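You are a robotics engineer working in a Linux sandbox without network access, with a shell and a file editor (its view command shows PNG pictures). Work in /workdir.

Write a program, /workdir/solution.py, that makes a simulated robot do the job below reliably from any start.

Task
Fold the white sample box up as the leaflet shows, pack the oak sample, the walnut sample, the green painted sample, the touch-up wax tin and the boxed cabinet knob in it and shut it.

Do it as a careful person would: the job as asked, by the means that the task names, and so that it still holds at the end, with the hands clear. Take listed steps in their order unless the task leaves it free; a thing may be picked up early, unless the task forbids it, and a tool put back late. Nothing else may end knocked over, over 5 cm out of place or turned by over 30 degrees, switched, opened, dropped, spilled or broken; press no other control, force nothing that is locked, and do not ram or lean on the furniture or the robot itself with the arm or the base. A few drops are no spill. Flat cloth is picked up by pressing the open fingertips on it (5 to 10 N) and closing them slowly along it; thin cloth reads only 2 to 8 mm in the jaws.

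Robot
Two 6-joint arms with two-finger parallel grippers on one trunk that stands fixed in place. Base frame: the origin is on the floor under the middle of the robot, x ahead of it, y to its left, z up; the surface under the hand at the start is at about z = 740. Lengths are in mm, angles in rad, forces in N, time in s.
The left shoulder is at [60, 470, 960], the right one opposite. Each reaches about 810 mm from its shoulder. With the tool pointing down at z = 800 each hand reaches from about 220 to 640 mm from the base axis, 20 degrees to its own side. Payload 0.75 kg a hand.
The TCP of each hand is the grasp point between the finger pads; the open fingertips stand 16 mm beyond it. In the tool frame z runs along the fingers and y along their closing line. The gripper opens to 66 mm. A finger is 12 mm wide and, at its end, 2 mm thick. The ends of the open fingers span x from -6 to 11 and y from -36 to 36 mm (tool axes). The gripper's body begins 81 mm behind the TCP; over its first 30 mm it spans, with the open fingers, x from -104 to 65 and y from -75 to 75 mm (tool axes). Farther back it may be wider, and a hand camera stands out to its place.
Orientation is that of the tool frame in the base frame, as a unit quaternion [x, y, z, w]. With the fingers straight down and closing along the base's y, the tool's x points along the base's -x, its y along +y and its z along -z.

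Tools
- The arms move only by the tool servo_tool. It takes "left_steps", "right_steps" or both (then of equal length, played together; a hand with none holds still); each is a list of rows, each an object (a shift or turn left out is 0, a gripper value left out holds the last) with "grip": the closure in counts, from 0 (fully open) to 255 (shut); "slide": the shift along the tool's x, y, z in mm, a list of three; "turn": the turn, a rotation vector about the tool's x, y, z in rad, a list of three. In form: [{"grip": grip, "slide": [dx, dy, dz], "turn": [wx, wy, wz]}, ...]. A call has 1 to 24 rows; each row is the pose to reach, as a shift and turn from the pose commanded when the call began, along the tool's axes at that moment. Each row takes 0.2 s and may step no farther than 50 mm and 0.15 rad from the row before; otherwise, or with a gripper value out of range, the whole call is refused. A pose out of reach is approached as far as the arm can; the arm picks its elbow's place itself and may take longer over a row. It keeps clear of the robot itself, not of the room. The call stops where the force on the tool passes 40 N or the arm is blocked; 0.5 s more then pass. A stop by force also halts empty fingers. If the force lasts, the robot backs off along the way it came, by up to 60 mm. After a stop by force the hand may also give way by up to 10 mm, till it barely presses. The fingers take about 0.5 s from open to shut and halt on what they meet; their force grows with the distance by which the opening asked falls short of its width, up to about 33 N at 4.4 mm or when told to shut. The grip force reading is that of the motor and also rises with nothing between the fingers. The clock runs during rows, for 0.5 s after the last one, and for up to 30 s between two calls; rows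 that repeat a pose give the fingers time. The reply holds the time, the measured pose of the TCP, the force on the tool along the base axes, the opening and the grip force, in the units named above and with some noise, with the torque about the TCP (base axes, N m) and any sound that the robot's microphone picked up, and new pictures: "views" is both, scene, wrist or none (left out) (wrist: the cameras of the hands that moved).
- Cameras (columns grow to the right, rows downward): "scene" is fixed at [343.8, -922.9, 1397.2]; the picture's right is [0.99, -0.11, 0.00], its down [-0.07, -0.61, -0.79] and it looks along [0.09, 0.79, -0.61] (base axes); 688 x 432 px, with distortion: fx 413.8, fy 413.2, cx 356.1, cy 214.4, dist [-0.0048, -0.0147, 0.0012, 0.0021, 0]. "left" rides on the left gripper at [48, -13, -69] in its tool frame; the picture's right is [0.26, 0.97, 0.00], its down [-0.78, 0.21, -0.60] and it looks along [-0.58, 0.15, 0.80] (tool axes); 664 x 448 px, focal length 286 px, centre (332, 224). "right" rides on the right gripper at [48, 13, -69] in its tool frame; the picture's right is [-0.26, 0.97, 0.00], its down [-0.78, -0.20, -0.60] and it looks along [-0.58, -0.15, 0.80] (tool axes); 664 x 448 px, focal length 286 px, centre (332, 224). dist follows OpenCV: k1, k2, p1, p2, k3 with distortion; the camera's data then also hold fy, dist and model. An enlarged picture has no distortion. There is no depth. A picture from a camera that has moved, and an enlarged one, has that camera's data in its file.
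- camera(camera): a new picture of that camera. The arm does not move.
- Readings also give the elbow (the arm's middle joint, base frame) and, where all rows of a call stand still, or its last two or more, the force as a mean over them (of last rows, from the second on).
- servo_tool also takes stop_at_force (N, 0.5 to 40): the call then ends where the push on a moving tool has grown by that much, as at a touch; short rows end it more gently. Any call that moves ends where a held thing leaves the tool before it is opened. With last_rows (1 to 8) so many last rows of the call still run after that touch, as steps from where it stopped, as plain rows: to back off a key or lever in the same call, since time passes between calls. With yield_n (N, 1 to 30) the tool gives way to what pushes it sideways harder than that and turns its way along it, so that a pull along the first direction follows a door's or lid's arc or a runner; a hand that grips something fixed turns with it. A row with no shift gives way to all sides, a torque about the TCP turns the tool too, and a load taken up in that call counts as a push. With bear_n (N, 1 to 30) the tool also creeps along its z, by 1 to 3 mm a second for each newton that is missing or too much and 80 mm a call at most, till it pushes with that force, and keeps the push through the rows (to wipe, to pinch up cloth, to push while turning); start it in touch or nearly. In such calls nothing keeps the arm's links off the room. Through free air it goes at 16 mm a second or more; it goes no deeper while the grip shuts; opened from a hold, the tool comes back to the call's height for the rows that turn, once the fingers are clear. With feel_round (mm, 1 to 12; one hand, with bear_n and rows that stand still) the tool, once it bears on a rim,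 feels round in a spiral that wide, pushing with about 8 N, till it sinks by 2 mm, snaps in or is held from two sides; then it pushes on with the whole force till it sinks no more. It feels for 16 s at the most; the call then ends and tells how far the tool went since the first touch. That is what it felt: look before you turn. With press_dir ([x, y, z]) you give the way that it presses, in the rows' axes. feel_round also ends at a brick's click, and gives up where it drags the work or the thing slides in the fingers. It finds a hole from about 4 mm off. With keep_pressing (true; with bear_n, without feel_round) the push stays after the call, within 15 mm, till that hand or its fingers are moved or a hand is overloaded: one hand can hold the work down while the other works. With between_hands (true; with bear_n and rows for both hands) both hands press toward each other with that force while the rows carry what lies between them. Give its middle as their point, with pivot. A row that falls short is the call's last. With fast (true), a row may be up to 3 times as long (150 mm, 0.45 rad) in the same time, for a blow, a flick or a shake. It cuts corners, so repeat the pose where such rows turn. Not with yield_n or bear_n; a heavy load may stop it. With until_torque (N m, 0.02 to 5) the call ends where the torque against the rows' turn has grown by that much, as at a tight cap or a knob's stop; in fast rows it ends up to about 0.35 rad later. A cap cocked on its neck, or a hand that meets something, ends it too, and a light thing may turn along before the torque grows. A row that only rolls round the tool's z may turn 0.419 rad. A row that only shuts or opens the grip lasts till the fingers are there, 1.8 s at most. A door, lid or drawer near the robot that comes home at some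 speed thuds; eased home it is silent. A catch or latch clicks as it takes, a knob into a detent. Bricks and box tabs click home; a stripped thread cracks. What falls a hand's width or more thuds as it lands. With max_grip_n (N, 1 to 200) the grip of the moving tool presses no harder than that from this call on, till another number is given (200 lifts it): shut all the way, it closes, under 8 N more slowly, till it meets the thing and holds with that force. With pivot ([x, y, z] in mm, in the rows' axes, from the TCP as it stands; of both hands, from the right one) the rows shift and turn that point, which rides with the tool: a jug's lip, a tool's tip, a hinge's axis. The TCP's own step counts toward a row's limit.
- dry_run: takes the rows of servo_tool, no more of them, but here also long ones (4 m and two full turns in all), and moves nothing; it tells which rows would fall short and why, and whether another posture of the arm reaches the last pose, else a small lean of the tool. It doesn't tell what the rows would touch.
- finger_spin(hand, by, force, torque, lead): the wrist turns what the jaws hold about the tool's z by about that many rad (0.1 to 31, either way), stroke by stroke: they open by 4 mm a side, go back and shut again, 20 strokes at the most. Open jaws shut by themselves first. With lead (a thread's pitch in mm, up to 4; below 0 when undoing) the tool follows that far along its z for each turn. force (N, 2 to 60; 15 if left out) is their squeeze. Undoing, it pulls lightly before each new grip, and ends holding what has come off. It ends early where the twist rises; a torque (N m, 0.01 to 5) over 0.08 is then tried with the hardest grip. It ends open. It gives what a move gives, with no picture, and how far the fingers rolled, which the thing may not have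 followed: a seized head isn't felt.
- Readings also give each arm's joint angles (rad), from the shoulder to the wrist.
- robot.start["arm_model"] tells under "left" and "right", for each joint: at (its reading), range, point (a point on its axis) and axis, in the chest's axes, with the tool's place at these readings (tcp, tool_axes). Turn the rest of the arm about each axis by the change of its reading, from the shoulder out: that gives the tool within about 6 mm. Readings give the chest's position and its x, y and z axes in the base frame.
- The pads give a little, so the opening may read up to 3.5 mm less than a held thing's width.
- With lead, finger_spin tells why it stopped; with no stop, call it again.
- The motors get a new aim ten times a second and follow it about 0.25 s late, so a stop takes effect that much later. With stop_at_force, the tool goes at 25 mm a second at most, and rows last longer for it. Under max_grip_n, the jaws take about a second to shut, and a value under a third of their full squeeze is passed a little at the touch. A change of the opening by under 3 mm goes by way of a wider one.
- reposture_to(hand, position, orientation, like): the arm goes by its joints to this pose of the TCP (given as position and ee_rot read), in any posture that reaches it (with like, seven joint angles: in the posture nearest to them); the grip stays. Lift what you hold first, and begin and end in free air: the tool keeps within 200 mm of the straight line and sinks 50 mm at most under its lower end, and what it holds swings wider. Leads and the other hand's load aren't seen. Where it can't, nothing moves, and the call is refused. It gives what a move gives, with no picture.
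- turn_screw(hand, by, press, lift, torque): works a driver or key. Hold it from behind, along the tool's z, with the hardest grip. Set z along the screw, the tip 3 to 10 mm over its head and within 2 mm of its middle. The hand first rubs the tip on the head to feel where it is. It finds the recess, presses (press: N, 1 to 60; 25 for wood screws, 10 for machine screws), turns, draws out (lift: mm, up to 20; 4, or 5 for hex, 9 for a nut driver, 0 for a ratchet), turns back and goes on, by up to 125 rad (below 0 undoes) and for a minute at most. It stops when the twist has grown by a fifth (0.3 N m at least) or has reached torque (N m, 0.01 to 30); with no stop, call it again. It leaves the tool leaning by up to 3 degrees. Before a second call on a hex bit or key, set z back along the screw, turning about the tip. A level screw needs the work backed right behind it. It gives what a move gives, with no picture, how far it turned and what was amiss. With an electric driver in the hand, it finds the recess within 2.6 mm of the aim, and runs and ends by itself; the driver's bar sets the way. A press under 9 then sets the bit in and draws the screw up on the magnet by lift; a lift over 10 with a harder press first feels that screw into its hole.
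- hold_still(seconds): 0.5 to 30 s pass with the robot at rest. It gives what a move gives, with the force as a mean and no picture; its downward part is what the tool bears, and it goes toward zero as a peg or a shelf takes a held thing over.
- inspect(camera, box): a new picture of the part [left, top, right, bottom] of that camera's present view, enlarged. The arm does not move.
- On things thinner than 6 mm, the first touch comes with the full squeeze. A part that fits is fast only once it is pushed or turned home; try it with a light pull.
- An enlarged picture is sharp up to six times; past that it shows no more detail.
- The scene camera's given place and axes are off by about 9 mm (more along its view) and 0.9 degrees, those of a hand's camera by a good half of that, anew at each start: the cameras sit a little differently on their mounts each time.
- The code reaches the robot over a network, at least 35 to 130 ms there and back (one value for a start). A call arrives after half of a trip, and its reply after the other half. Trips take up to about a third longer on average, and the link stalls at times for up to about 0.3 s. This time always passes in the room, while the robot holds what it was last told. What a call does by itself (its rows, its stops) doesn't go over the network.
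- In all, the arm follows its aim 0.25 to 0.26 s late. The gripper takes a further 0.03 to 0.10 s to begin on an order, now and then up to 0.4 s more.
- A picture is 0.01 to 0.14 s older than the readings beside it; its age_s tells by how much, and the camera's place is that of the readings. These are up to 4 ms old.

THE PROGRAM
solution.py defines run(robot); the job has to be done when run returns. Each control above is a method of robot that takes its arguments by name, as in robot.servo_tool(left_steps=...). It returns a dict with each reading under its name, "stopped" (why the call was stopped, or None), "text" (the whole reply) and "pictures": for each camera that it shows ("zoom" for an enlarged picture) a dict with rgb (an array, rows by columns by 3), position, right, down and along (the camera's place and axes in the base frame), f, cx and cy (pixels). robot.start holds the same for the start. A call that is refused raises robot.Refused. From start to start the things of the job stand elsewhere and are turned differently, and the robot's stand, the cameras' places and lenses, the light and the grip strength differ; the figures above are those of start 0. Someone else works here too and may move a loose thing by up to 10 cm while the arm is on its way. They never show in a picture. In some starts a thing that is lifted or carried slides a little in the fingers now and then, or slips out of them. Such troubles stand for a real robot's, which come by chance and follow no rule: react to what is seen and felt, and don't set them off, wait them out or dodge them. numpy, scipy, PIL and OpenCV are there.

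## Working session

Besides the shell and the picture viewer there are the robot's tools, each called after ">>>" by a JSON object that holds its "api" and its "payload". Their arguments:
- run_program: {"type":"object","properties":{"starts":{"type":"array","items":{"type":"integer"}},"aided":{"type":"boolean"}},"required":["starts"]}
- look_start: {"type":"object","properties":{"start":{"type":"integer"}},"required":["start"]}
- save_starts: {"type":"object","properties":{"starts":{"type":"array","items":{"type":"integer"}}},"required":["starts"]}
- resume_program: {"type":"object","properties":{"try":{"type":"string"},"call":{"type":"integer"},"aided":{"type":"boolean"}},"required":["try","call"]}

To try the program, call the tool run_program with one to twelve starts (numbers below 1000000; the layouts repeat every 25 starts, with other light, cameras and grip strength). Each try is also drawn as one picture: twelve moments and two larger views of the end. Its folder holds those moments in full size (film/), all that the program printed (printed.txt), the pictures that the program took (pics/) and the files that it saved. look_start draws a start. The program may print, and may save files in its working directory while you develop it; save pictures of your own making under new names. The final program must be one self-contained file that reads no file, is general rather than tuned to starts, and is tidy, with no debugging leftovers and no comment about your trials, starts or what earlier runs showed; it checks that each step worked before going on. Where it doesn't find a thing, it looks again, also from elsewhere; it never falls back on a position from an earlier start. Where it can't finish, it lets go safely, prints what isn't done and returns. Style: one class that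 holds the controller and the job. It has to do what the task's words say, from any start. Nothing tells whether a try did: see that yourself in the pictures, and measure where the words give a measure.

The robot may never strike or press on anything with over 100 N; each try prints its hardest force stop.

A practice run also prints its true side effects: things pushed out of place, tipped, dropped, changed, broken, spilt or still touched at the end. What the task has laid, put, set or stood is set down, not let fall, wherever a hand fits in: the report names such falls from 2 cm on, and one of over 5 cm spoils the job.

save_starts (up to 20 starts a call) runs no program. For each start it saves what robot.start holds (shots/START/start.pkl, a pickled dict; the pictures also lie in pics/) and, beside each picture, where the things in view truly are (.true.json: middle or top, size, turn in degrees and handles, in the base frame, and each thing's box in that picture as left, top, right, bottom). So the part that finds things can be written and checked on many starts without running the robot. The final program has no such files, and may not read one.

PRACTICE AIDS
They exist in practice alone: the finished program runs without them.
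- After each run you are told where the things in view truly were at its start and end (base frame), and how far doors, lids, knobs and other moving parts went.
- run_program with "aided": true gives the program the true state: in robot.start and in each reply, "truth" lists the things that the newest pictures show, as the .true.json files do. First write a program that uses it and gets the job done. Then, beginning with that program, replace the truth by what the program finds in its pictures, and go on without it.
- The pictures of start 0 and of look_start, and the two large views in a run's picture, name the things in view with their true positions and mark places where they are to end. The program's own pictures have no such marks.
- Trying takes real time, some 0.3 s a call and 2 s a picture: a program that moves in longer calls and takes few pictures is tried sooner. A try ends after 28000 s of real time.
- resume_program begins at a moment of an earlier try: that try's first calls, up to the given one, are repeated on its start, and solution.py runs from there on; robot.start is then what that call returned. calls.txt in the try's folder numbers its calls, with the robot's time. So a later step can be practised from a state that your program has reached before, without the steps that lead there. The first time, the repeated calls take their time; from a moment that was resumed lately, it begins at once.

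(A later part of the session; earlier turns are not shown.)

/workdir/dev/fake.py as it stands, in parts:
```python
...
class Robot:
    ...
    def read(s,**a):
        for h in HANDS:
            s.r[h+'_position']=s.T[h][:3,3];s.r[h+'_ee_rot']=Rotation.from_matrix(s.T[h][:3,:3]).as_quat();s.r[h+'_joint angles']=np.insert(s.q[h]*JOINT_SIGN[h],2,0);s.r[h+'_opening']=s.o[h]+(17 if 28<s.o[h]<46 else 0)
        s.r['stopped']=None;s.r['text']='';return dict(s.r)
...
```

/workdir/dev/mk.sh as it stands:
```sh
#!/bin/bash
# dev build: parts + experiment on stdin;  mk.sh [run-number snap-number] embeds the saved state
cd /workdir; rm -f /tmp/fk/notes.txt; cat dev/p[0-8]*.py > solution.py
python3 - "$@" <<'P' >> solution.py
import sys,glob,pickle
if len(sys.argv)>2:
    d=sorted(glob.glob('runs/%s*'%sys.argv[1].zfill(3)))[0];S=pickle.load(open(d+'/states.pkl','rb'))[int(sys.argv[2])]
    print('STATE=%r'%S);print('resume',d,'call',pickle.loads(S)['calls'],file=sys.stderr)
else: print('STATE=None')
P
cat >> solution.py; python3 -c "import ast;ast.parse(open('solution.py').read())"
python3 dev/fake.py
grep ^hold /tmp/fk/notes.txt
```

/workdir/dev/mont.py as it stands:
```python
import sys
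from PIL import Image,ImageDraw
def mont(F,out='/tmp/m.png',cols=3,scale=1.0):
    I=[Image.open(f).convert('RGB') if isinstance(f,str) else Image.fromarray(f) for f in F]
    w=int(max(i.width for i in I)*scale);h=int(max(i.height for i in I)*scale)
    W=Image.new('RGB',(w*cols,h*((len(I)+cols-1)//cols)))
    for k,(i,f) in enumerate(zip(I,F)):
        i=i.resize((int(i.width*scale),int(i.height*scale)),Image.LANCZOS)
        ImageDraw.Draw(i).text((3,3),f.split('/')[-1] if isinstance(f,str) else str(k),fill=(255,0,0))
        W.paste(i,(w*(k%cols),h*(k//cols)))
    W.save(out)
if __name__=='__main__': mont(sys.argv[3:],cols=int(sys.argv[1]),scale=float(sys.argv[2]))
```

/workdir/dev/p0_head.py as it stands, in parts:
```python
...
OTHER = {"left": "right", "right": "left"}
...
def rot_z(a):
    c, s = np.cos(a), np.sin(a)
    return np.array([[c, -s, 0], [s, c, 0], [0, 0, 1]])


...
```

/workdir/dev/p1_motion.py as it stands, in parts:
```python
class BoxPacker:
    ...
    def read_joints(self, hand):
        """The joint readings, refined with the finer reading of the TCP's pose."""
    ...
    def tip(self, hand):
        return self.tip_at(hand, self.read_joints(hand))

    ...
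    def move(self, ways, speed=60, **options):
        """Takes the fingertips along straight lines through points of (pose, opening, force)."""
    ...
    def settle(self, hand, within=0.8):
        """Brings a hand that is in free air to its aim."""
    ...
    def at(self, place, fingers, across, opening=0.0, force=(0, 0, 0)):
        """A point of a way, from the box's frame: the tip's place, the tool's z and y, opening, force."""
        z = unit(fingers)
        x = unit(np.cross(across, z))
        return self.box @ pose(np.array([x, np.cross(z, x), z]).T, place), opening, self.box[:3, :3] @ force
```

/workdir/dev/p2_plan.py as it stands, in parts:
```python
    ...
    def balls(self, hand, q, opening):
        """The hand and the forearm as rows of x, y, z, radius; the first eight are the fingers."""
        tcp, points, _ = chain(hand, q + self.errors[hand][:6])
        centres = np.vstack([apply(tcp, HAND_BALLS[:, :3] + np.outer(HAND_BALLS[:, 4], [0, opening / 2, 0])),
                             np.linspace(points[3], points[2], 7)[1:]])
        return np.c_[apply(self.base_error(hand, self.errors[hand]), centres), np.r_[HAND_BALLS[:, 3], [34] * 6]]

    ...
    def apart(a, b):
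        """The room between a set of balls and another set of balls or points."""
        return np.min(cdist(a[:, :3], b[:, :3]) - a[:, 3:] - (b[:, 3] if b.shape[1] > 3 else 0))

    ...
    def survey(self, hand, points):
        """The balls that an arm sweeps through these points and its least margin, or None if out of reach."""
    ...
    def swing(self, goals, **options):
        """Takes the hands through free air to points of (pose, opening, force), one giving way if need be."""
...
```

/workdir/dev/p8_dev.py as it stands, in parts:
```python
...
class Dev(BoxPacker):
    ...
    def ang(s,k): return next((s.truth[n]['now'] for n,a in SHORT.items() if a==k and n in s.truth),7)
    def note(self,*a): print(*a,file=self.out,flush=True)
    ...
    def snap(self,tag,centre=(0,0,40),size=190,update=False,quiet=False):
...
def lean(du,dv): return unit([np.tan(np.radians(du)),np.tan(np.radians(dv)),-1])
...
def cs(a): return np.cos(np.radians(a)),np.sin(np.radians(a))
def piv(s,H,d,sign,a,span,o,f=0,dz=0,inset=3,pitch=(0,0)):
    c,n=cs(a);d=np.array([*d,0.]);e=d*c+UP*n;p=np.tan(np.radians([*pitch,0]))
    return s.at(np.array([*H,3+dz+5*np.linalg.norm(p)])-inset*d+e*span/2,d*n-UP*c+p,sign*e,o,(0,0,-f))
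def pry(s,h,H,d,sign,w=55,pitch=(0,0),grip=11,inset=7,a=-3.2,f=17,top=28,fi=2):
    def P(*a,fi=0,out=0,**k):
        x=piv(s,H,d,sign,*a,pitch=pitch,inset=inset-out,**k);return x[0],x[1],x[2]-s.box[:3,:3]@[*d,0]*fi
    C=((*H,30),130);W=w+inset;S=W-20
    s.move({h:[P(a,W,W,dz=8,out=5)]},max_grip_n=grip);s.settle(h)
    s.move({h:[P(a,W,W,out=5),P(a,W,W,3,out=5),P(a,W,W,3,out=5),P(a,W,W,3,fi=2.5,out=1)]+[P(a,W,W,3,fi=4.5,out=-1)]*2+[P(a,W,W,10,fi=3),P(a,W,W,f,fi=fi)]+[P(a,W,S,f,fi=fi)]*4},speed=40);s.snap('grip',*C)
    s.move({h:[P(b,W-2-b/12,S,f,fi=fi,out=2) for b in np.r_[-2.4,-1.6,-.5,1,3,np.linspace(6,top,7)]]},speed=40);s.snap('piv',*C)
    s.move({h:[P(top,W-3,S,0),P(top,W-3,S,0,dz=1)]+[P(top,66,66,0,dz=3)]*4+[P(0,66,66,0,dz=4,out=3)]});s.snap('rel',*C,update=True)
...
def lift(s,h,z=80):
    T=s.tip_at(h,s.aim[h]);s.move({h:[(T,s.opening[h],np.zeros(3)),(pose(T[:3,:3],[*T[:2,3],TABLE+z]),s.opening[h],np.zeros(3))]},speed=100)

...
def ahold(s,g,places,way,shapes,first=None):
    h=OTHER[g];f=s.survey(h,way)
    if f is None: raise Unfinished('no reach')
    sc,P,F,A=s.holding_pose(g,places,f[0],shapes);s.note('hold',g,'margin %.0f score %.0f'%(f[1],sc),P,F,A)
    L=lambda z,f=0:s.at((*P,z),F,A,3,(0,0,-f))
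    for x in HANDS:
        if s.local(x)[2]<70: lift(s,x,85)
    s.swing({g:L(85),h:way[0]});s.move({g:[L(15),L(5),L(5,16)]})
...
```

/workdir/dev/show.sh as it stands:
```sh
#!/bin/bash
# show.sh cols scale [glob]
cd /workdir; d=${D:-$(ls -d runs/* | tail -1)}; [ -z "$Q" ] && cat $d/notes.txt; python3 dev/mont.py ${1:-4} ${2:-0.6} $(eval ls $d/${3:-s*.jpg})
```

```bash
cd /workdir; cat >> dev/p8_dev.py <<'E'
def mkF(s,u=0,pitch=5):
    def F(y,z,lam=0,o=60,fy=0,fz=0,oc=None):
        c,n=cs(lam);e=np.array([0,c,n])
        return s.at(np.array([u,y-91.5,z])+e*o/2,[np.tan(np.radians(pitch)),n,-c],e,o if oc is None else oc,(0,fy,fz))
    return F
def front1(s,h,u=-15):
    F=mkF(s,u);C=((0,-120,40),130);H=(u,-153.4)
    way=[F(-119,85),F(-119,0),piv(s,H,(0,-1),-1,27,55,66,pitch=(5,0)),F(10,70),F(-2,20,0,10),F(-2,36,60,48)]
    ahold(s,OTHER[h],[(a,v) for a in(-40,0,40) for v in(40,70)],way,[{}])
    for i in range(3):
        pry(s,h,H,(0,-1),-1,w=52.6,pitch=(5,0),inset=5)
        if s.ang('IW')>4: break
    s.move({h:[F(-120,0,4),F(-118,0,4,fz=-3),F(-114,0,4,fy=2,fz=-3),F(-114,0,4,fy=2),F(-113,8,4,fy=2),F(-111,16,4,fy=2),F(-105,30,4,fy=2),F(-93,48,4,fy=1.5)]},speed=40);s.snap('f1',*C)
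    s.move({h:[F(-72,68,4,fy=1),F(-45,80,2,fy=1)]},speed=50);s.snap('f2',*C)
    s.move({h:[F(-15,85,0,fy=2),F(3,80,0,fy=2,fz=-2),F(10,72,0,fy=1,fz=-3)]},speed=50);s.reading=s.robot.hold_still(seconds=3);s.snap('f3',*C)
    s.move({h:[F(3,82),F(-20,92),F(-70,90),F(-110,70,30,48),F(-105,36,60,48)]},speed=80);s.snap('rel',*C,update=True)
def front2(s,h,u=0):
    F=mkF(s,u);C=((0,-100,40),110)
    s.move({h:[F(-60,28,60,48),F(-35,32,60,48,2)]},speed=50,max_grip_n=200);s.snap('g1',*C)
    s.move({h:[F(-2,36,60,48,5)]},speed=50);s.snap('g2',*C)
    s.move({h:[F(-2,34,45,46,5,-3),F(-2,32,30,42,4,-5)]},speed=50);s.snap('g3',*C)
    s.move({h:[F(-2,30,20,36,3,-6),F(-2,28,10,28,3,-6)]},speed=50);s.snap('g4',*C)
    s.move({h:[F(-2,25,3,18,3,-6),F(-2,22,0,10,3,-6,0),F(-2,22,0,10,3,-6,0)]},speed=50);s.snap('g5',*C)
    s.move({h:[F(-2,20,0,10,3,-15,0)]*2},speed=50);s.snap('g6',*C)
    s.move({h:[F(-2,22,0,10,0,0,0),F(-2,22,0,10,0,0,30),F(-2,22,0,10,0,0,30)]},speed=50);s.snap('g7',*C)
E
dev/mk.sh 40 21 <<'E'
def run(robot):
    s=Dev(robot);h='right'
    front1(s,h);front2(s,h)
E
```

```text
fake ok
snap:hands/slab/low 
hold left margin 43 score 25 (0, 70) [ 0.1 -0.8 -1. ] [0.6 0.8 0. ]resume runs/040_start13 call 82
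```

>>> {"api": "resume_program", "payload": {"try": "040_start13", "call": 82, "aided": true}}

```text
start 13: the program ran to its end; ended at 220 s after 37 calls; force stops 0; side effects: sample box is still touched; sample box inner is still touched; picture: runs/041_start13/film.png
truly, at the start (base frame, mm): white sample box middle [402.0, -26.0, 741.0], turned 0.0 degrees; oak sample middle [318.0, -321.0, 749.0], turned 34.0 degrees; white sample box inside top [402.0, -24.0, 743.0], turned 0.0 degrees; walnut sample middle [674.0, -273.0, 749.0], turned -25.0 degrees; green painted sample middle [477.0, -297.0, 749.0], turned 20.0 degrees; touch-up wax tin middle [464.0, 543.0, 750.0], turned -27.0 degrees; boxed cabinet knob middle [399.0, 433.0, 752.0], turned 70.0 degrees; white sample box left front ear middle [263.0, -143.0, 741.0], turned to -0.0 degrees (shut 90.0, open 0.0); white sample box front wall middle [402.0, -145.0, 741.0], turned to -0.0 degrees (shut 90.0, open 0.0); white sample box wall top middle [402.0, -176.0, 741.0], turned to -0.0 degrees (shut 90.0, open 0.0); white sample box lid middle [402.0, 208.0, 741.0], turned to 0.0 degrees (shut 90.0, open 0.0); white sample box inner wall middle [402.0, -206.0, 741.0], turned to -0.0 degrees (shut 90.0, open 0.0); white sample box left lid wing middle [274.0, 211.0, 741.0], turned to 0.0 degrees (shut 90.0, open 0.0); white sample box left side middle [263.0, -26.0, 741.0], turned to 0.0 degrees (shut 90.0, open 0.0); white sample box back wall middle [402.0, 94.0, 741.0], turned to -0.0 degrees (shut 90.0, open 0.0); white sample box lid flap middle [402.0, 317.0, 741.0], turned to 0.0 degrees (shut 90.0, open 0.0)
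truly, at the end (base frame, mm): white sample box middle [422.0, -38.0, 741.0], turned 0.0 degrees; oak sample middle [318.0, -321.0, 749.0], turned 34.0 degrees; white sample box inside top [422.0, -36.0, 743.0], turned 0.0 degrees; walnut sample middle [674.0, -273.0, 749.0], turned -25.0 degrees; green painted sample middle [477.0, -297.0, 749.0], turned 20.0 degrees; touch-up wax tin middle [464.0, 543.0, 750.0], turned -27.0 degrees; boxed cabinet knob middle [399.0, 433.0, 752.0], turned 70.0 degrees; white sample box wall top middle [421.0, -129.0, 799.0], turned to 52.2 degrees (shut 90.0, open 0.0); white sample box inner wall middle [421.0, -109.0, 780.0], turned to 89.2 degrees (shut 90.0, open 0.0); white sample box front wall middle [421.0, -131.0, 769.0], turned to 87.9 degrees (shut 90.0, open 0.0); white sample box back wall middle [423.0, 81.0, 741.0], turned to 0.1 degrees (shut 90.0, open 0.0); white sample box left back ear middle [338.0, 49.0, 771.0], turned to 93.4 degrees (shut 90.0, open 0.0); white sample box right front ear middle [505.0, -127.0, 771.0], turned to 89.3 degrees (shut 90.0, open 0.0); white sample box right back ear middle [507.0, 51.0, 771.0], turned to 86.4 degrees (shut 90.0, open 0.0); white sample box left front ear middle [337.0, -126.0, 771.0], turned to 89.3 degrees (shut 90.0, open 0.0); white sample box left side middle [308.0, -37.0, 769.0], turned to 86.0 degrees (shut 90.0, open 0.0)
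truly, parts that move: white sample box left front ear turns from 90 (shut) to 0 (open) degrees: -0 at the start, -27.3 to 162.4 on the way, 89.3 at the end; white sample box front wall turns from 90 (shut) to 0 (open) degrees: -0 at the start, -0.2 to 91.5 on the way, 87.9 at the end; white sample box wall top turns from 90 (shut) to 0 (open) degrees: -0 at the start, -0.2 to 77.4 on the way, 52.2 at the end; white sample box lid turns from 90 (shut) to 0 (open) degrees: 0 at the start, -0.3 to 0 on the way, -0 at the end; white sample box inner wall turns from 90 (shut) to 0 (open) degrees: -0 at the start, -0 to 107.8 on the way, 89.2 at the end; white sample box left lid wing turns from 90 (shut) to 0 (open) degrees: 0 at the start, 0 to 0.1 on the way, 0.1 at the end; white sample box left side turns from 90 (shut) to 0 (open) degrees: 0 at the start, 0 to 146.2 on the way, 86 at the end; white sample box back wall turns from 90 (shut) to 0 (open) degrees: -0 at the start, -0 to 0.2 on the way, 0.1 at the end
```

```bash
cd /workdir; dev/show.sh 4 0.55 's02[5-9]*.jpg $d/s03*.jpg' | grep -v ^hold | sed 's/L \[[^]]*\] [0-9.]* //; s/ LBE[0-9]*//; s/ RBE[0-9]*//'
```

```text
TEXT 
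22 grip t188 R [ -15.5 -180.     1.5] 53.1 | [[421, -38, 741], 0, 0] LS85 LFE91 RFE83
23 piv t192 R [ -15.3 -176.    16.1] 52.0 | [[421, -38, 741], 0, 0] LS85 LFE91 RFE83 WT6 IW24
24 rel t195 R [ -15.4 -184.7    7.3] 65.5 | [[421, -38, 741], 0, 0] LS85 LFE91 RFE83 IW6
25 f1 t198 R [ -16.  -160.1   48.1] 60.4 | [[421, -38, 741], 0, 0] LS85 LFE91 RFE83 FW13 WT10 IW19
26 f2 t200 R [ -13.6 -111.4   83.2] 60.4 | [[421, -38, 741], 0, 0] LS85 LFE91 RFE83 FW30 WT33 IW26
27 f3 t205 R [-13.7 -52.2  72.2] 60.1 | [[422, -38, 741], 0, 0] LS85 LFE91 RFE83 FW49 WT77 IW24
28 rel t208 R [ -14.7 -184.2   57.2] 47.9 | [[422, -38, 741], 0, 0] LS85 RS81 LFE91 FW24 WT41 IW11
29 g1 t211 R [   0.7 -113.6   55. ] 47.9 | [[422, -38, 741], 0, 0] LS85 LFE91 RFE83 FW49 WT66 IW17
30 g2 t212 R [ -1.2 -79.5  60. ] 48.1 | [[422, -38, 741], 0, 0] LS84 LFE106 RFE97 FW91 WT41 IW11
31 g3 t214 R [  1.4 -73.5  50.4] 42.1 | [[422, -38, 741], 0, 0] LS84 LFE104 RFE97 FW91 WT42 IW49
32 g4 t216 R [  2.7 -77.   45.4] 29.4 | [[422, -38, 741], 0, 0] LS84 LFE95 RFE92 FW90 WT31 IW90
33 g5 t217 R [  2.8 -79.   43.2] 24.4 | [[422, -38, 741], 0, 0] LS84 LFE92 RFE92 FW90 WT33 IW101
34 g6 t218 R [  2.9 -81.4  40.3] 20.1 | [[422, -38, 741], 0, 0] LS85 LFE91 RFE91 FW90 WT40 IW107
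35 g7 t220 R [  2.3 -80.5  36.5] 30.8 | [[422, -38, 741], 0, 0] LS86 LFE89 RFE89 FW87 WT52 IW89
```

View /tmp/m.png

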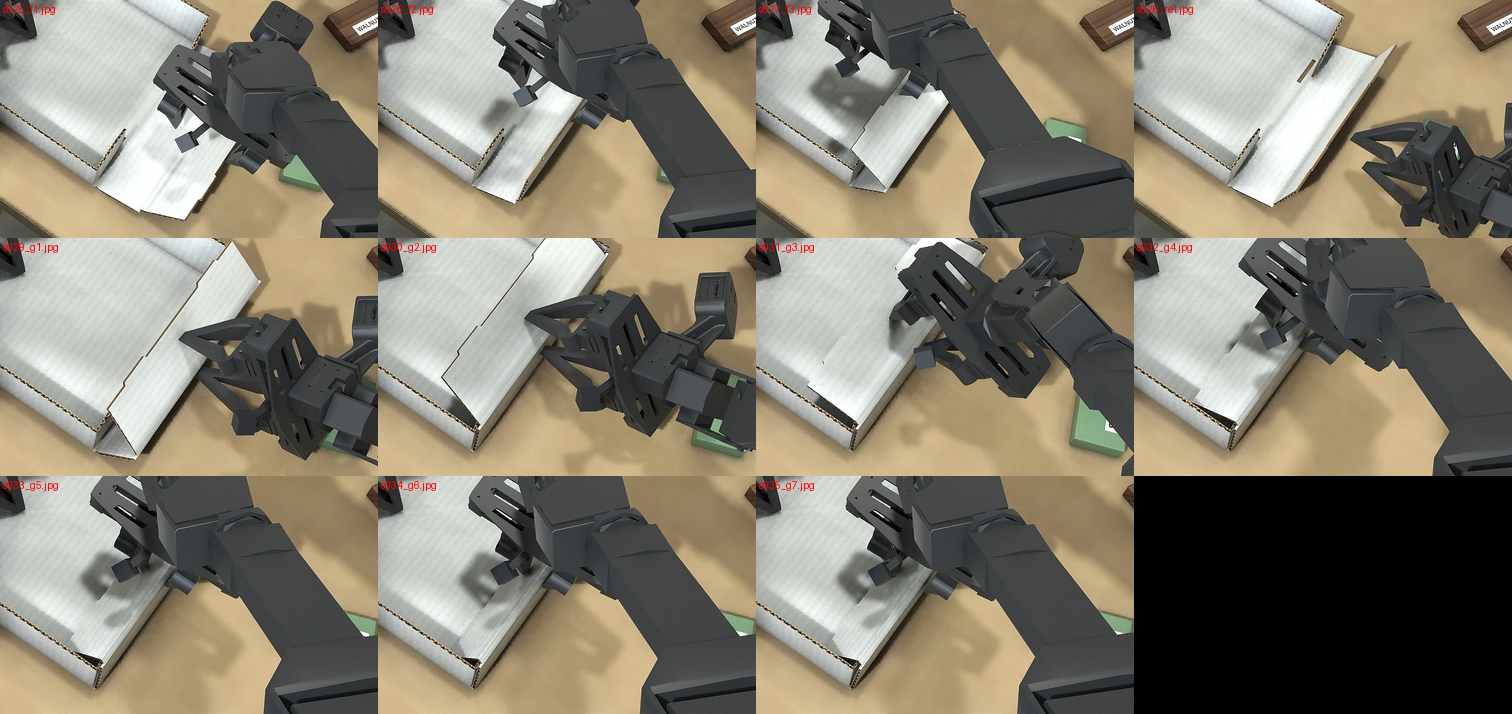

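```bash
cd /workdir; python3 - <<'E'
p='dev/p8_dev.py';t=open(p).read()
t=t[:t.index('def front2')]+'''def front2(s,h,u=0,r=43):
    F=mkF(s,u);C=((0,-100,40),110)
    def G(psi,fz=0,oc=None,fy=4):
        c,n=cs(psi);B=np.array([5+r*c+1.5*n,np.interp(psi,[0,90],[60,57])-r*n+1.5*c]);zA=np.interp(psi,[-35,0,30,60,90],[38,28,22,17,14]);d=B-[-2,zA]
        return F(-2,zA,np.degrees(np.arctan2(d[1],d[0])),np.hypot(*d),fy,-fz,oc)
    s.move({h:[F(-60,28,60,48),F(-35,32,60,48,2),F(-2,36,60,48,5),G(-35)]},speed=50,max_grip_n=200);s.snap('g2',*C)
    s.move({h:[G(-18,2,60),G(0,5,60)]},speed=50);s.snap('g0',*C)
    s.move({h:[G(10,6,60),G(20,8,55),G(30,9,51)]},speed=30);s.snap('g30',*C)
    s.move({h:[G(40,10,46),G(50,10,41),G(60,10,35)]},speed=20);s.snap('g60',*C)
    s.move({h:[G(70,10,28),G(80,10,21),G(90,10,14)]},speed=20);s.snap('g80',*C)
    s.move({h:[G(90,10,0)]*2},speed=20);s.snap('g90',*C)
    s.move({h:[G(90,20,0)]*2},speed=50);s.snap('g6',*C)
    s.move({h:[G(90,0,0,0),G(90,0,30,0),G(90,0,30,0)]},speed=50);s.snap('g7',*C)
'''
open(p,'w').write(t)
E
cat > dev/n.sh <<'E'
#!/bin/bash
# notes of the newest run, without the named fields
cd /workdir; s=''; for k in "$@"; do case $k in L|R) s="$s; s/ $k \[[^]]*\] [0-9.]*//";; *) s="$s; s/ $k-\?[0-9]\+//";; esac; done
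grep -v '^TEXT $' $(ls -d runs/* | tail -1)/notes.txt | sed "s/  */ /g$s"
E
chmod +x dev/n.sh; dev/mk.sh 41 28 <<'E'
def run(robot):
    s=Dev(robot);h='right'
    front2(s,h)
E
```

```text
fake ok
snap:hands/slab/low resume runs/041_start13 call 105
```

>>> {"api": "resume_program", "payload": {"try": "041_start13", "call": 105, "aided": true}}

```text
start 13: the program crashed; ended at 215 s after 5 calls; force stops 0; side effects: sample box is still touched; sample box front is still touched; sample box inner is still touched; picture: runs/042_start13/film.png
truly, at the start (base frame, mm): white sample box middle [402.0, -26.0, 741.0], turned 0.0 degrees; oak sample middle [318.0, -321.0, 749.0], turned 34.0 degrees; white sample box inside top [402.0, -24.0, 743.0], turned 0.0 degrees; walnut sample middle [674.0, -273.0, 749.0], turned -25.0 degrees; green painted sample middle [477.0, -297.0, 749.0], turned 20.0 degrees; touch-up wax tin middle [464.0, 543.0, 750.0], turned -27.0 degrees; boxed cabinet knob middle [399.0, 433.0, 752.0], turned 70.0 degrees; white sample box left front ear middle [263.0, -143.0, 741.0], turned to -0.0 degrees (shut 90.0, open 0.0); white sample box front wall middle [402.0, -145.0, 741.0], turned to -0.0 degrees (shut 90.0, open 0.0); white sample box wall top middle [402.0, -176.0, 741.0], turned to -0.0 degrees (shut 90.0, open 0.0); white sample box lid middle [402.0, 208.0, 741.0], turned to 0.0 degrees (shut 90.0, open 0.0); white sample box inner wall middle [402.0, -206.0, 741.0], turned to -0.0 degrees (shut 90.0, open 0.0); white sample box left lid wing middle [274.0, 211.0, 741.0], turned to 0.0 degrees (shut 90.0, open 0.0); white sample box left side middle [263.0, -26.0, 741.0], turned to 0.0 degrees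 (shut 90.0, open 0.0); white sample box back wall middle [402.0, 94.0, 741.0], turned to -0.0 degrees (shut 90.0, open 0.0); white sample box lid flap middle [402.0, 317.0, 741.0], turned to 0.0 degrees (shut 90.0, open 0.0)
truly, at the end (base frame, mm): white sample box middle [422.0, -38.0, 741.0], turned 0.0 degrees; oak sample middle [318.0, -321.0, 749.0], turned 34.0 degrees; white sample box inside top [422.0, -37.0, 743.0], turned 0.0 degrees; walnut sample middle [674.0, -273.0, 749.0], turned -25.0 degrees; green painted sample middle [477.0, -297.0, 749.0], turned 20.0 degrees; boxed cabinet knob middle [399.0, 433.0, 752.0], turned 70.0 degrees; white sample box inner wall middle [421.0, -101.0, 791.0], turned to 66.8 degrees (shut 90.0, open 0.0); white sample box wall top middle [421.0, -128.0, 799.0], turned to 47.2 degrees (shut 90.0, open 0.0); white sample box front wall middle [421.0, -130.0, 769.0], turned to 89.2 degrees (shut 90.0, open 0.0); white sample box back wall middle [422.0, 81.0, 742.0], turned to 0.1 degrees (shut 90.0, open 0.0); white sample box left back ear middle [337.0, 49.0, 772.0], turned to 93.4 degrees (shut 90.0, open 0.0); white sample box left front ear middle [336.0, -124.0, 772.0], turned to 94.0 degrees (shut 90.0, open 0.0); white sample box right back ear middle [508.0, 51.0, 772.0], turned to 86.4 degrees (shut 90.0, open 0.0); white sample box right front ear middle [506.0, -126.0, 772.0], turned to 92.4 degrees (shut 90.0, open 0.0); white sample box left side middle [308.0, -38.0, 769.0], turned to 84.8 degrees (shut 90.0, open 0.0); white sample box right side middle [536.0, -39.0, 769.0], turned to 83.6 degrees (shut 90.0, open 0.0)
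truly, parts that move: white sample box left front ear turns from 90 (shut) to 0 (open) degrees: -0 at the start, -0 to 105.5 on the way, 94 at the end; white sample box front wall turns from 90 (shut) to 0 (open) degrees: -0 at the start, -0.2 to 91.4 on the way, 89.2 at the end; white sample box wall top turns from 90 (shut) to 0 (open) degrees: -0 at the start, -0.2 to 77.4 on the way, 47.2 at the end; white sample box lid turns from 90 (shut) to 0 (open) degrees: 0 at the start, -0.1 to 0 on the way, -0 at the end; white sample box inner wall turns from 90 (shut) to 0 (open) degrees: -0 at the start, -0 to 67.7 on the way, 66.8 at the end; white sample box left lid wing turns from 90 (shut) to 0 (open) degrees: 0 at the start, 0 to 0 on the way, 0 at the end; white sample box left side turns from 90 (shut) to 0 (open) degrees: 0 at the start, 0 to 85.1 on the way, 84.8 at the end; white sample box back wall turns from 90 (shut) to 0 (open) degrees: -0 at the start, -0 to 1.3 on the way, 0.1 at the end
Traceback (most recent call last):
  File "solution.py", line 600, in run
    front2(s,h)
    ~~~~~~^^^^^
  File "solution.py", line 591, in front2
    s.move({h:[G(10,6,60),G(20,8,55),G(30,9,51)]},speed=30);s.snap('g30',*C)
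    ~~~~~~^^^^^^^^^^^^^^^^^^^^^^^^^^^^^^^^^^^^^^^^^^^^^^^^^
  File "solution.py", line 294, in move
    return self.play(tracks, **options)
           ~~~~~~~~~^^^^^^^^^^^^^^^^^^^
  File "solution.py", line 440, in play
    if s.fails>0: raise Unfinished('stops')
                  ^^^^^^^^^^^^^^^^^^^^^^^^^
<run_path>.Unfinished: stops
```

```bash
cd /workdir; dev/n.sh L LBE RBE
```

```text
29 g2 t212 R [ -3.4 -70.6 60.6] 63.9 | [[422, -38, 743], 0, 1] LS85 LFE93 RFE97 FW90 WT48 IW12 BW1
30 g0 t213 R [ -1.7 -67. 47.2] 60.1 | [[422, -38, 741], 0, 0] LS84 LFE105 RFE97 FW91 WT46 IW41
TEXT stopped in row 5 (right hand): the held thing left the tool; the commanded pose is now the measured one
```

```bash
cd /workdir; python3 - <<'E'
p='dev/p8_dev.py';t=open(p).read()
a=t.index("    s.move({h:[G(10,6,60)")
t=t[:a]+'''    s.move({h:[G(10,6,60),G(20,8,0),G(30,9,0)]},speed=30,max_grip_n=7);s.snap('g30',*C)
    s.move({h:[G(40,10,0),G(50,10,0),G(60,10,0)]},speed=20);s.snap('g60',*C)
    s.move({h:[G(70,10,0),G(80,10,0),G(90,10,0)]},speed=20,max_grip_n=12);s.snap('g80',*C)
    s.move({h:[G(90,10,0)]*4},speed=20,max_grip_n=200);s.snap('g90',*C)
    s.move({h:[G(90,20,0)]*2},speed=50);s.snap('g6',*C)
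    s.move({h:[G(90,0,0,0),G(90,0,30,0),G(90,0,30,0)]},speed=50);s.snap('g7',*C)
'''
open(p,'w').write(t)
E
dev/mk.sh 41 28 <<'E'
def run(robot):
    s=Dev(robot);h='right'
    front2(s,h)
E
```

```text
fake ok
snap:hands/slab/low resume runs/041_start13 call 105
```

>>> {"api": "resume_program", "payload": {"try": "041_start13", "call": 105, "aided": true}}

```text
start 13: the program ran to its end; ended at 224 s after 16 calls; force stops 0; side effects: sample box is still touched; sample box inner is still touched; picture: runs/043_start13/film.png
truly, at the start (base frame, mm): white sample box middle [402.0, -26.0, 741.0], turned 0.0 degrees; oak sample middle [318.0, -321.0, 749.0], turned 34.0 degrees; white sample box inside top [402.0, -24.0, 743.0], turned 0.0 degrees; walnut sample middle [674.0, -273.0, 749.0], turned -25.0 degrees; green painted sample middle [477.0, -297.0, 749.0], turned 20.0 degrees; touch-up wax tin middle [464.0, 543.0, 750.0], turned -27.0 degrees; boxed cabinet knob middle [399.0, 433.0, 752.0], turned 70.0 degrees; white sample box left front ear middle [263.0, -143.0, 741.0], turned to -0.0 degrees (shut 90.0, open 0.0); white sample box front wall middle [402.0, -145.0, 741.0], turned to -0.0 degrees (shut 90.0, open 0.0); white sample box wall top middle [402.0, -176.0, 741.0], turned to -0.0 degrees (shut 90.0, open 0.0); white sample box lid middle [402.0, 208.0, 741.0], turned to 0.0 degrees (shut 90.0, open 0.0); white sample box inner wall middle [402.0, -206.0, 741.0], turned to -0.0 degrees (shut 90.0, open 0.0); white sample box left lid wing middle [274.0, 211.0, 741.0], turned to 0.0 degrees (shut 90.0, open 0.0); white sample box left side middle [263.0, -26.0, 741.0], turned to 0.0 degrees (shut 90.0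, open 0.0); white sample box back wall middle [402.0, 94.0, 741.0], turned to -0.0 degrees (shut 90.0, open 0.0); white sample box lid flap middle [402.0, 317.0, 741.0], turned to 0.0 degrees (shut 90.0, open 0.0)
truly, at the end (base frame, mm): white sample box middle [422.0, -38.0, 741.0], turned 0.0 degrees; oak sample middle [318.0, -321.0, 749.0], turned 34.0 degrees; white sample box inside top [422.0, -37.0, 743.0], turned 0.0 degrees; walnut sample middle [674.0, -273.0, 749.0], turned -25.0 degrees; green painted sample middle [477.0, -297.0, 749.0], turned 20.0 degrees; boxed cabinet knob middle [399.0, 433.0, 752.0], turned 70.0 degrees; white sample box front wall middle [421.0, -130.0, 769.0], turned to 89.0 degrees (shut 90.0, open 0.0); white sample box inner wall middle [421.0, -118.0, 773.0], turned to 101.8 degrees (shut 90.0, open 0.0); white sample box wall top middle [421.0, -128.0, 798.0], turned to 65.0 degrees (shut 90.0, open 0.0); white sample box back wall middle [423.0, 81.0, 741.0], turned to 0.1 degrees (shut 90.0, open 0.0); white sample box left front ear middle [338.0, -126.0, 770.0], turned to 89.5 degrees (shut 90.0, open 0.0); white sample box left back ear middle [339.0, 49.0, 770.0], turned to 93.4 degrees (shut 90.0, open 0.0); white sample box right back ear middle [505.0, 51.0, 770.0], turned to 86.3 degrees (shut 90.0, open 0.0); white sample box left side middle [309.0, -38.0, 769.0], turned to 88.2 degrees (shut 90.0, open 0.0); white sample box right side middle [534.0, -39.0, 769.0], turned to 88.2 degrees (shut 90.0, open 0.0); white sample box lid middle [423.0, 195.0, 742.0], turned to -0.1 degrees (shut 90.0, open 0.0)
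truly, parts that move: white sample box left front ear turns from 90 (shut) to 0 (open) degrees: -0 at the start, -0 to 105.5 on the way, 89.5 at the end; white sample box front wall turns from 90 (shut) to 0 (open) degrees: -0 at the start, -0 to 91.4 on the way, 89 at the end; white sample box wall top turns from 90 (shut) to 0 (open) degrees: -0 at the start, -0 to 67.1 on the way, 65 at the end; white sample box lid turns from 90 (shut) to 0 (open) degrees: 0 at the start, -0.1 to 0 on the way, -0.1 at the end; white sample box inner wall turns from 90 (shut) to 0 (open) degrees: -0 at the start, -0 to 112.9 on the way, 101.8 at the end; white sample box left lid wing turns from 90 (shut) to 0 (open) degrees: 0 at the start, 0 to 0 on the way, 0 at the end; white sample box left side turns from 90 (shut) to 0 (open) degrees: 0 at the start, 0 to 88.2 on the way, 88.2 at the end; white sample box back wall turns from 90 (shut) to 0 (open) degrees: -0 at the start, -0 to 1.4 on the way, 0.1 at the end
```

```bash
cd /workdir; dev/n.sh L LBE RBE
```

```text
29 g2 t212 R [ -3.5 -70.6 60.7] 64.0 | [[422, -38, 743], 0, 1] LS85 RS80 LFE93 RFE97 FW90 WT48 IW12 BW1
30 g0 t213 R [ -1.7 -66.8 47. ] 60.1 | [[422, -38, 741], 0, 0] LS84 RS81 LFE105 RFE97 FW91 WT46 IW41
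31 g30 t215 R [ -4.4 -68.3 29. ] 51.1 | [[422, -38, 741], 0, 0] LS85 RS84 LFE92 RFE92 FW89 WT52 IW68
32 g60 t217 R [ -5. -71.5 20. ] 42.3 | [[422, -38, 741], 0, 0] LS85 RS85 LFE92 RFE92 FW90 WT54 IW84
33 g80 t219 R [ -5. -81.4 12. ] 22.9 | [[422, -38, 741], 0, 0] LS87 RS87 LFE89 RFE89 FW89 WT60 IW102
34 g90 t221 R [ -5. -87.7 10. ] 8.2 | [[422, -38, 741], 0, 0] LS88 RS88 LFE89 RFE89 FW90 WT67 IW112
35 g6 t222 R [ -5. -87.7 10. ] 8.2 | [[422, -38, 741], 0, 0] LS88 RS88 LFE89 RFE89 FW90 WT67 IW112
36 g7 t224 R [ -5.7 -87. 9.7] 30.4 | [[422, -38, 741], 0, 0] LS88 RS88 LFE89 RFE89 FW89 WT65 IW101
```

```bash
cd /workdir; cat >> dev/p8_dev.py <<'E'
def toppress(s,g):
    h=OTHER[g];B=s.balls(h,s.read_joints(h),10);best=[];C=((0,-90,40),120)
    for u,ln,du,roll in product((-90,-70,70,90),(30,40),(-20,0,15,30),(-30,0,30)):
        f=lean(du,-ln);a=rot_z(np.radians(roll))@[1,0,0]
        W=lambda z,F=0,u=u,f=f,a=a:s.at((u,-94,z),f,a,0,(0,-F*.3,-F))
        r=s.survey(g,[W(85),W(55)])
        if r: best.append((min(r[1]*2,s.apart(r[0],B),25)-.1*(abs(du)+abs(roll)),(u,ln,du,roll),W))
    sc,k,W=max(best,key=lambda b:b[0]);s.note('hold',sc,k)
    lift(s,g,90);s.swing({g:W(85)});s.move({g:[W(68)]});s.settle(g)
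    for F in(6,12,18): s.move({g:[W(57,F)]*2},speed=30);s.snap('press%d'%F,*C)
    s.move({g:[W(57),W(85)]});s.snap('off',*C)
    T=s.tip(h);s.move({h:[(T,0,np.zeros(3))]+[(T,40,np.zeros(3))]*2});lift(s,h,90);s.snap('open',*C,update=True)
E
dev/mk.sh 43 34 <<'E'
def run(robot):
    s=Dev(robot);toppress(s,'left')
E
```

```text
fake ok
snap:hands/slab/low 0:2/57/62 1:8/48/53 2:13/40/41 3:3/53/59 4:4/72/59
hold 22.0 (-70, 40, 0, 30)resume runs/043_start13 call 117
```

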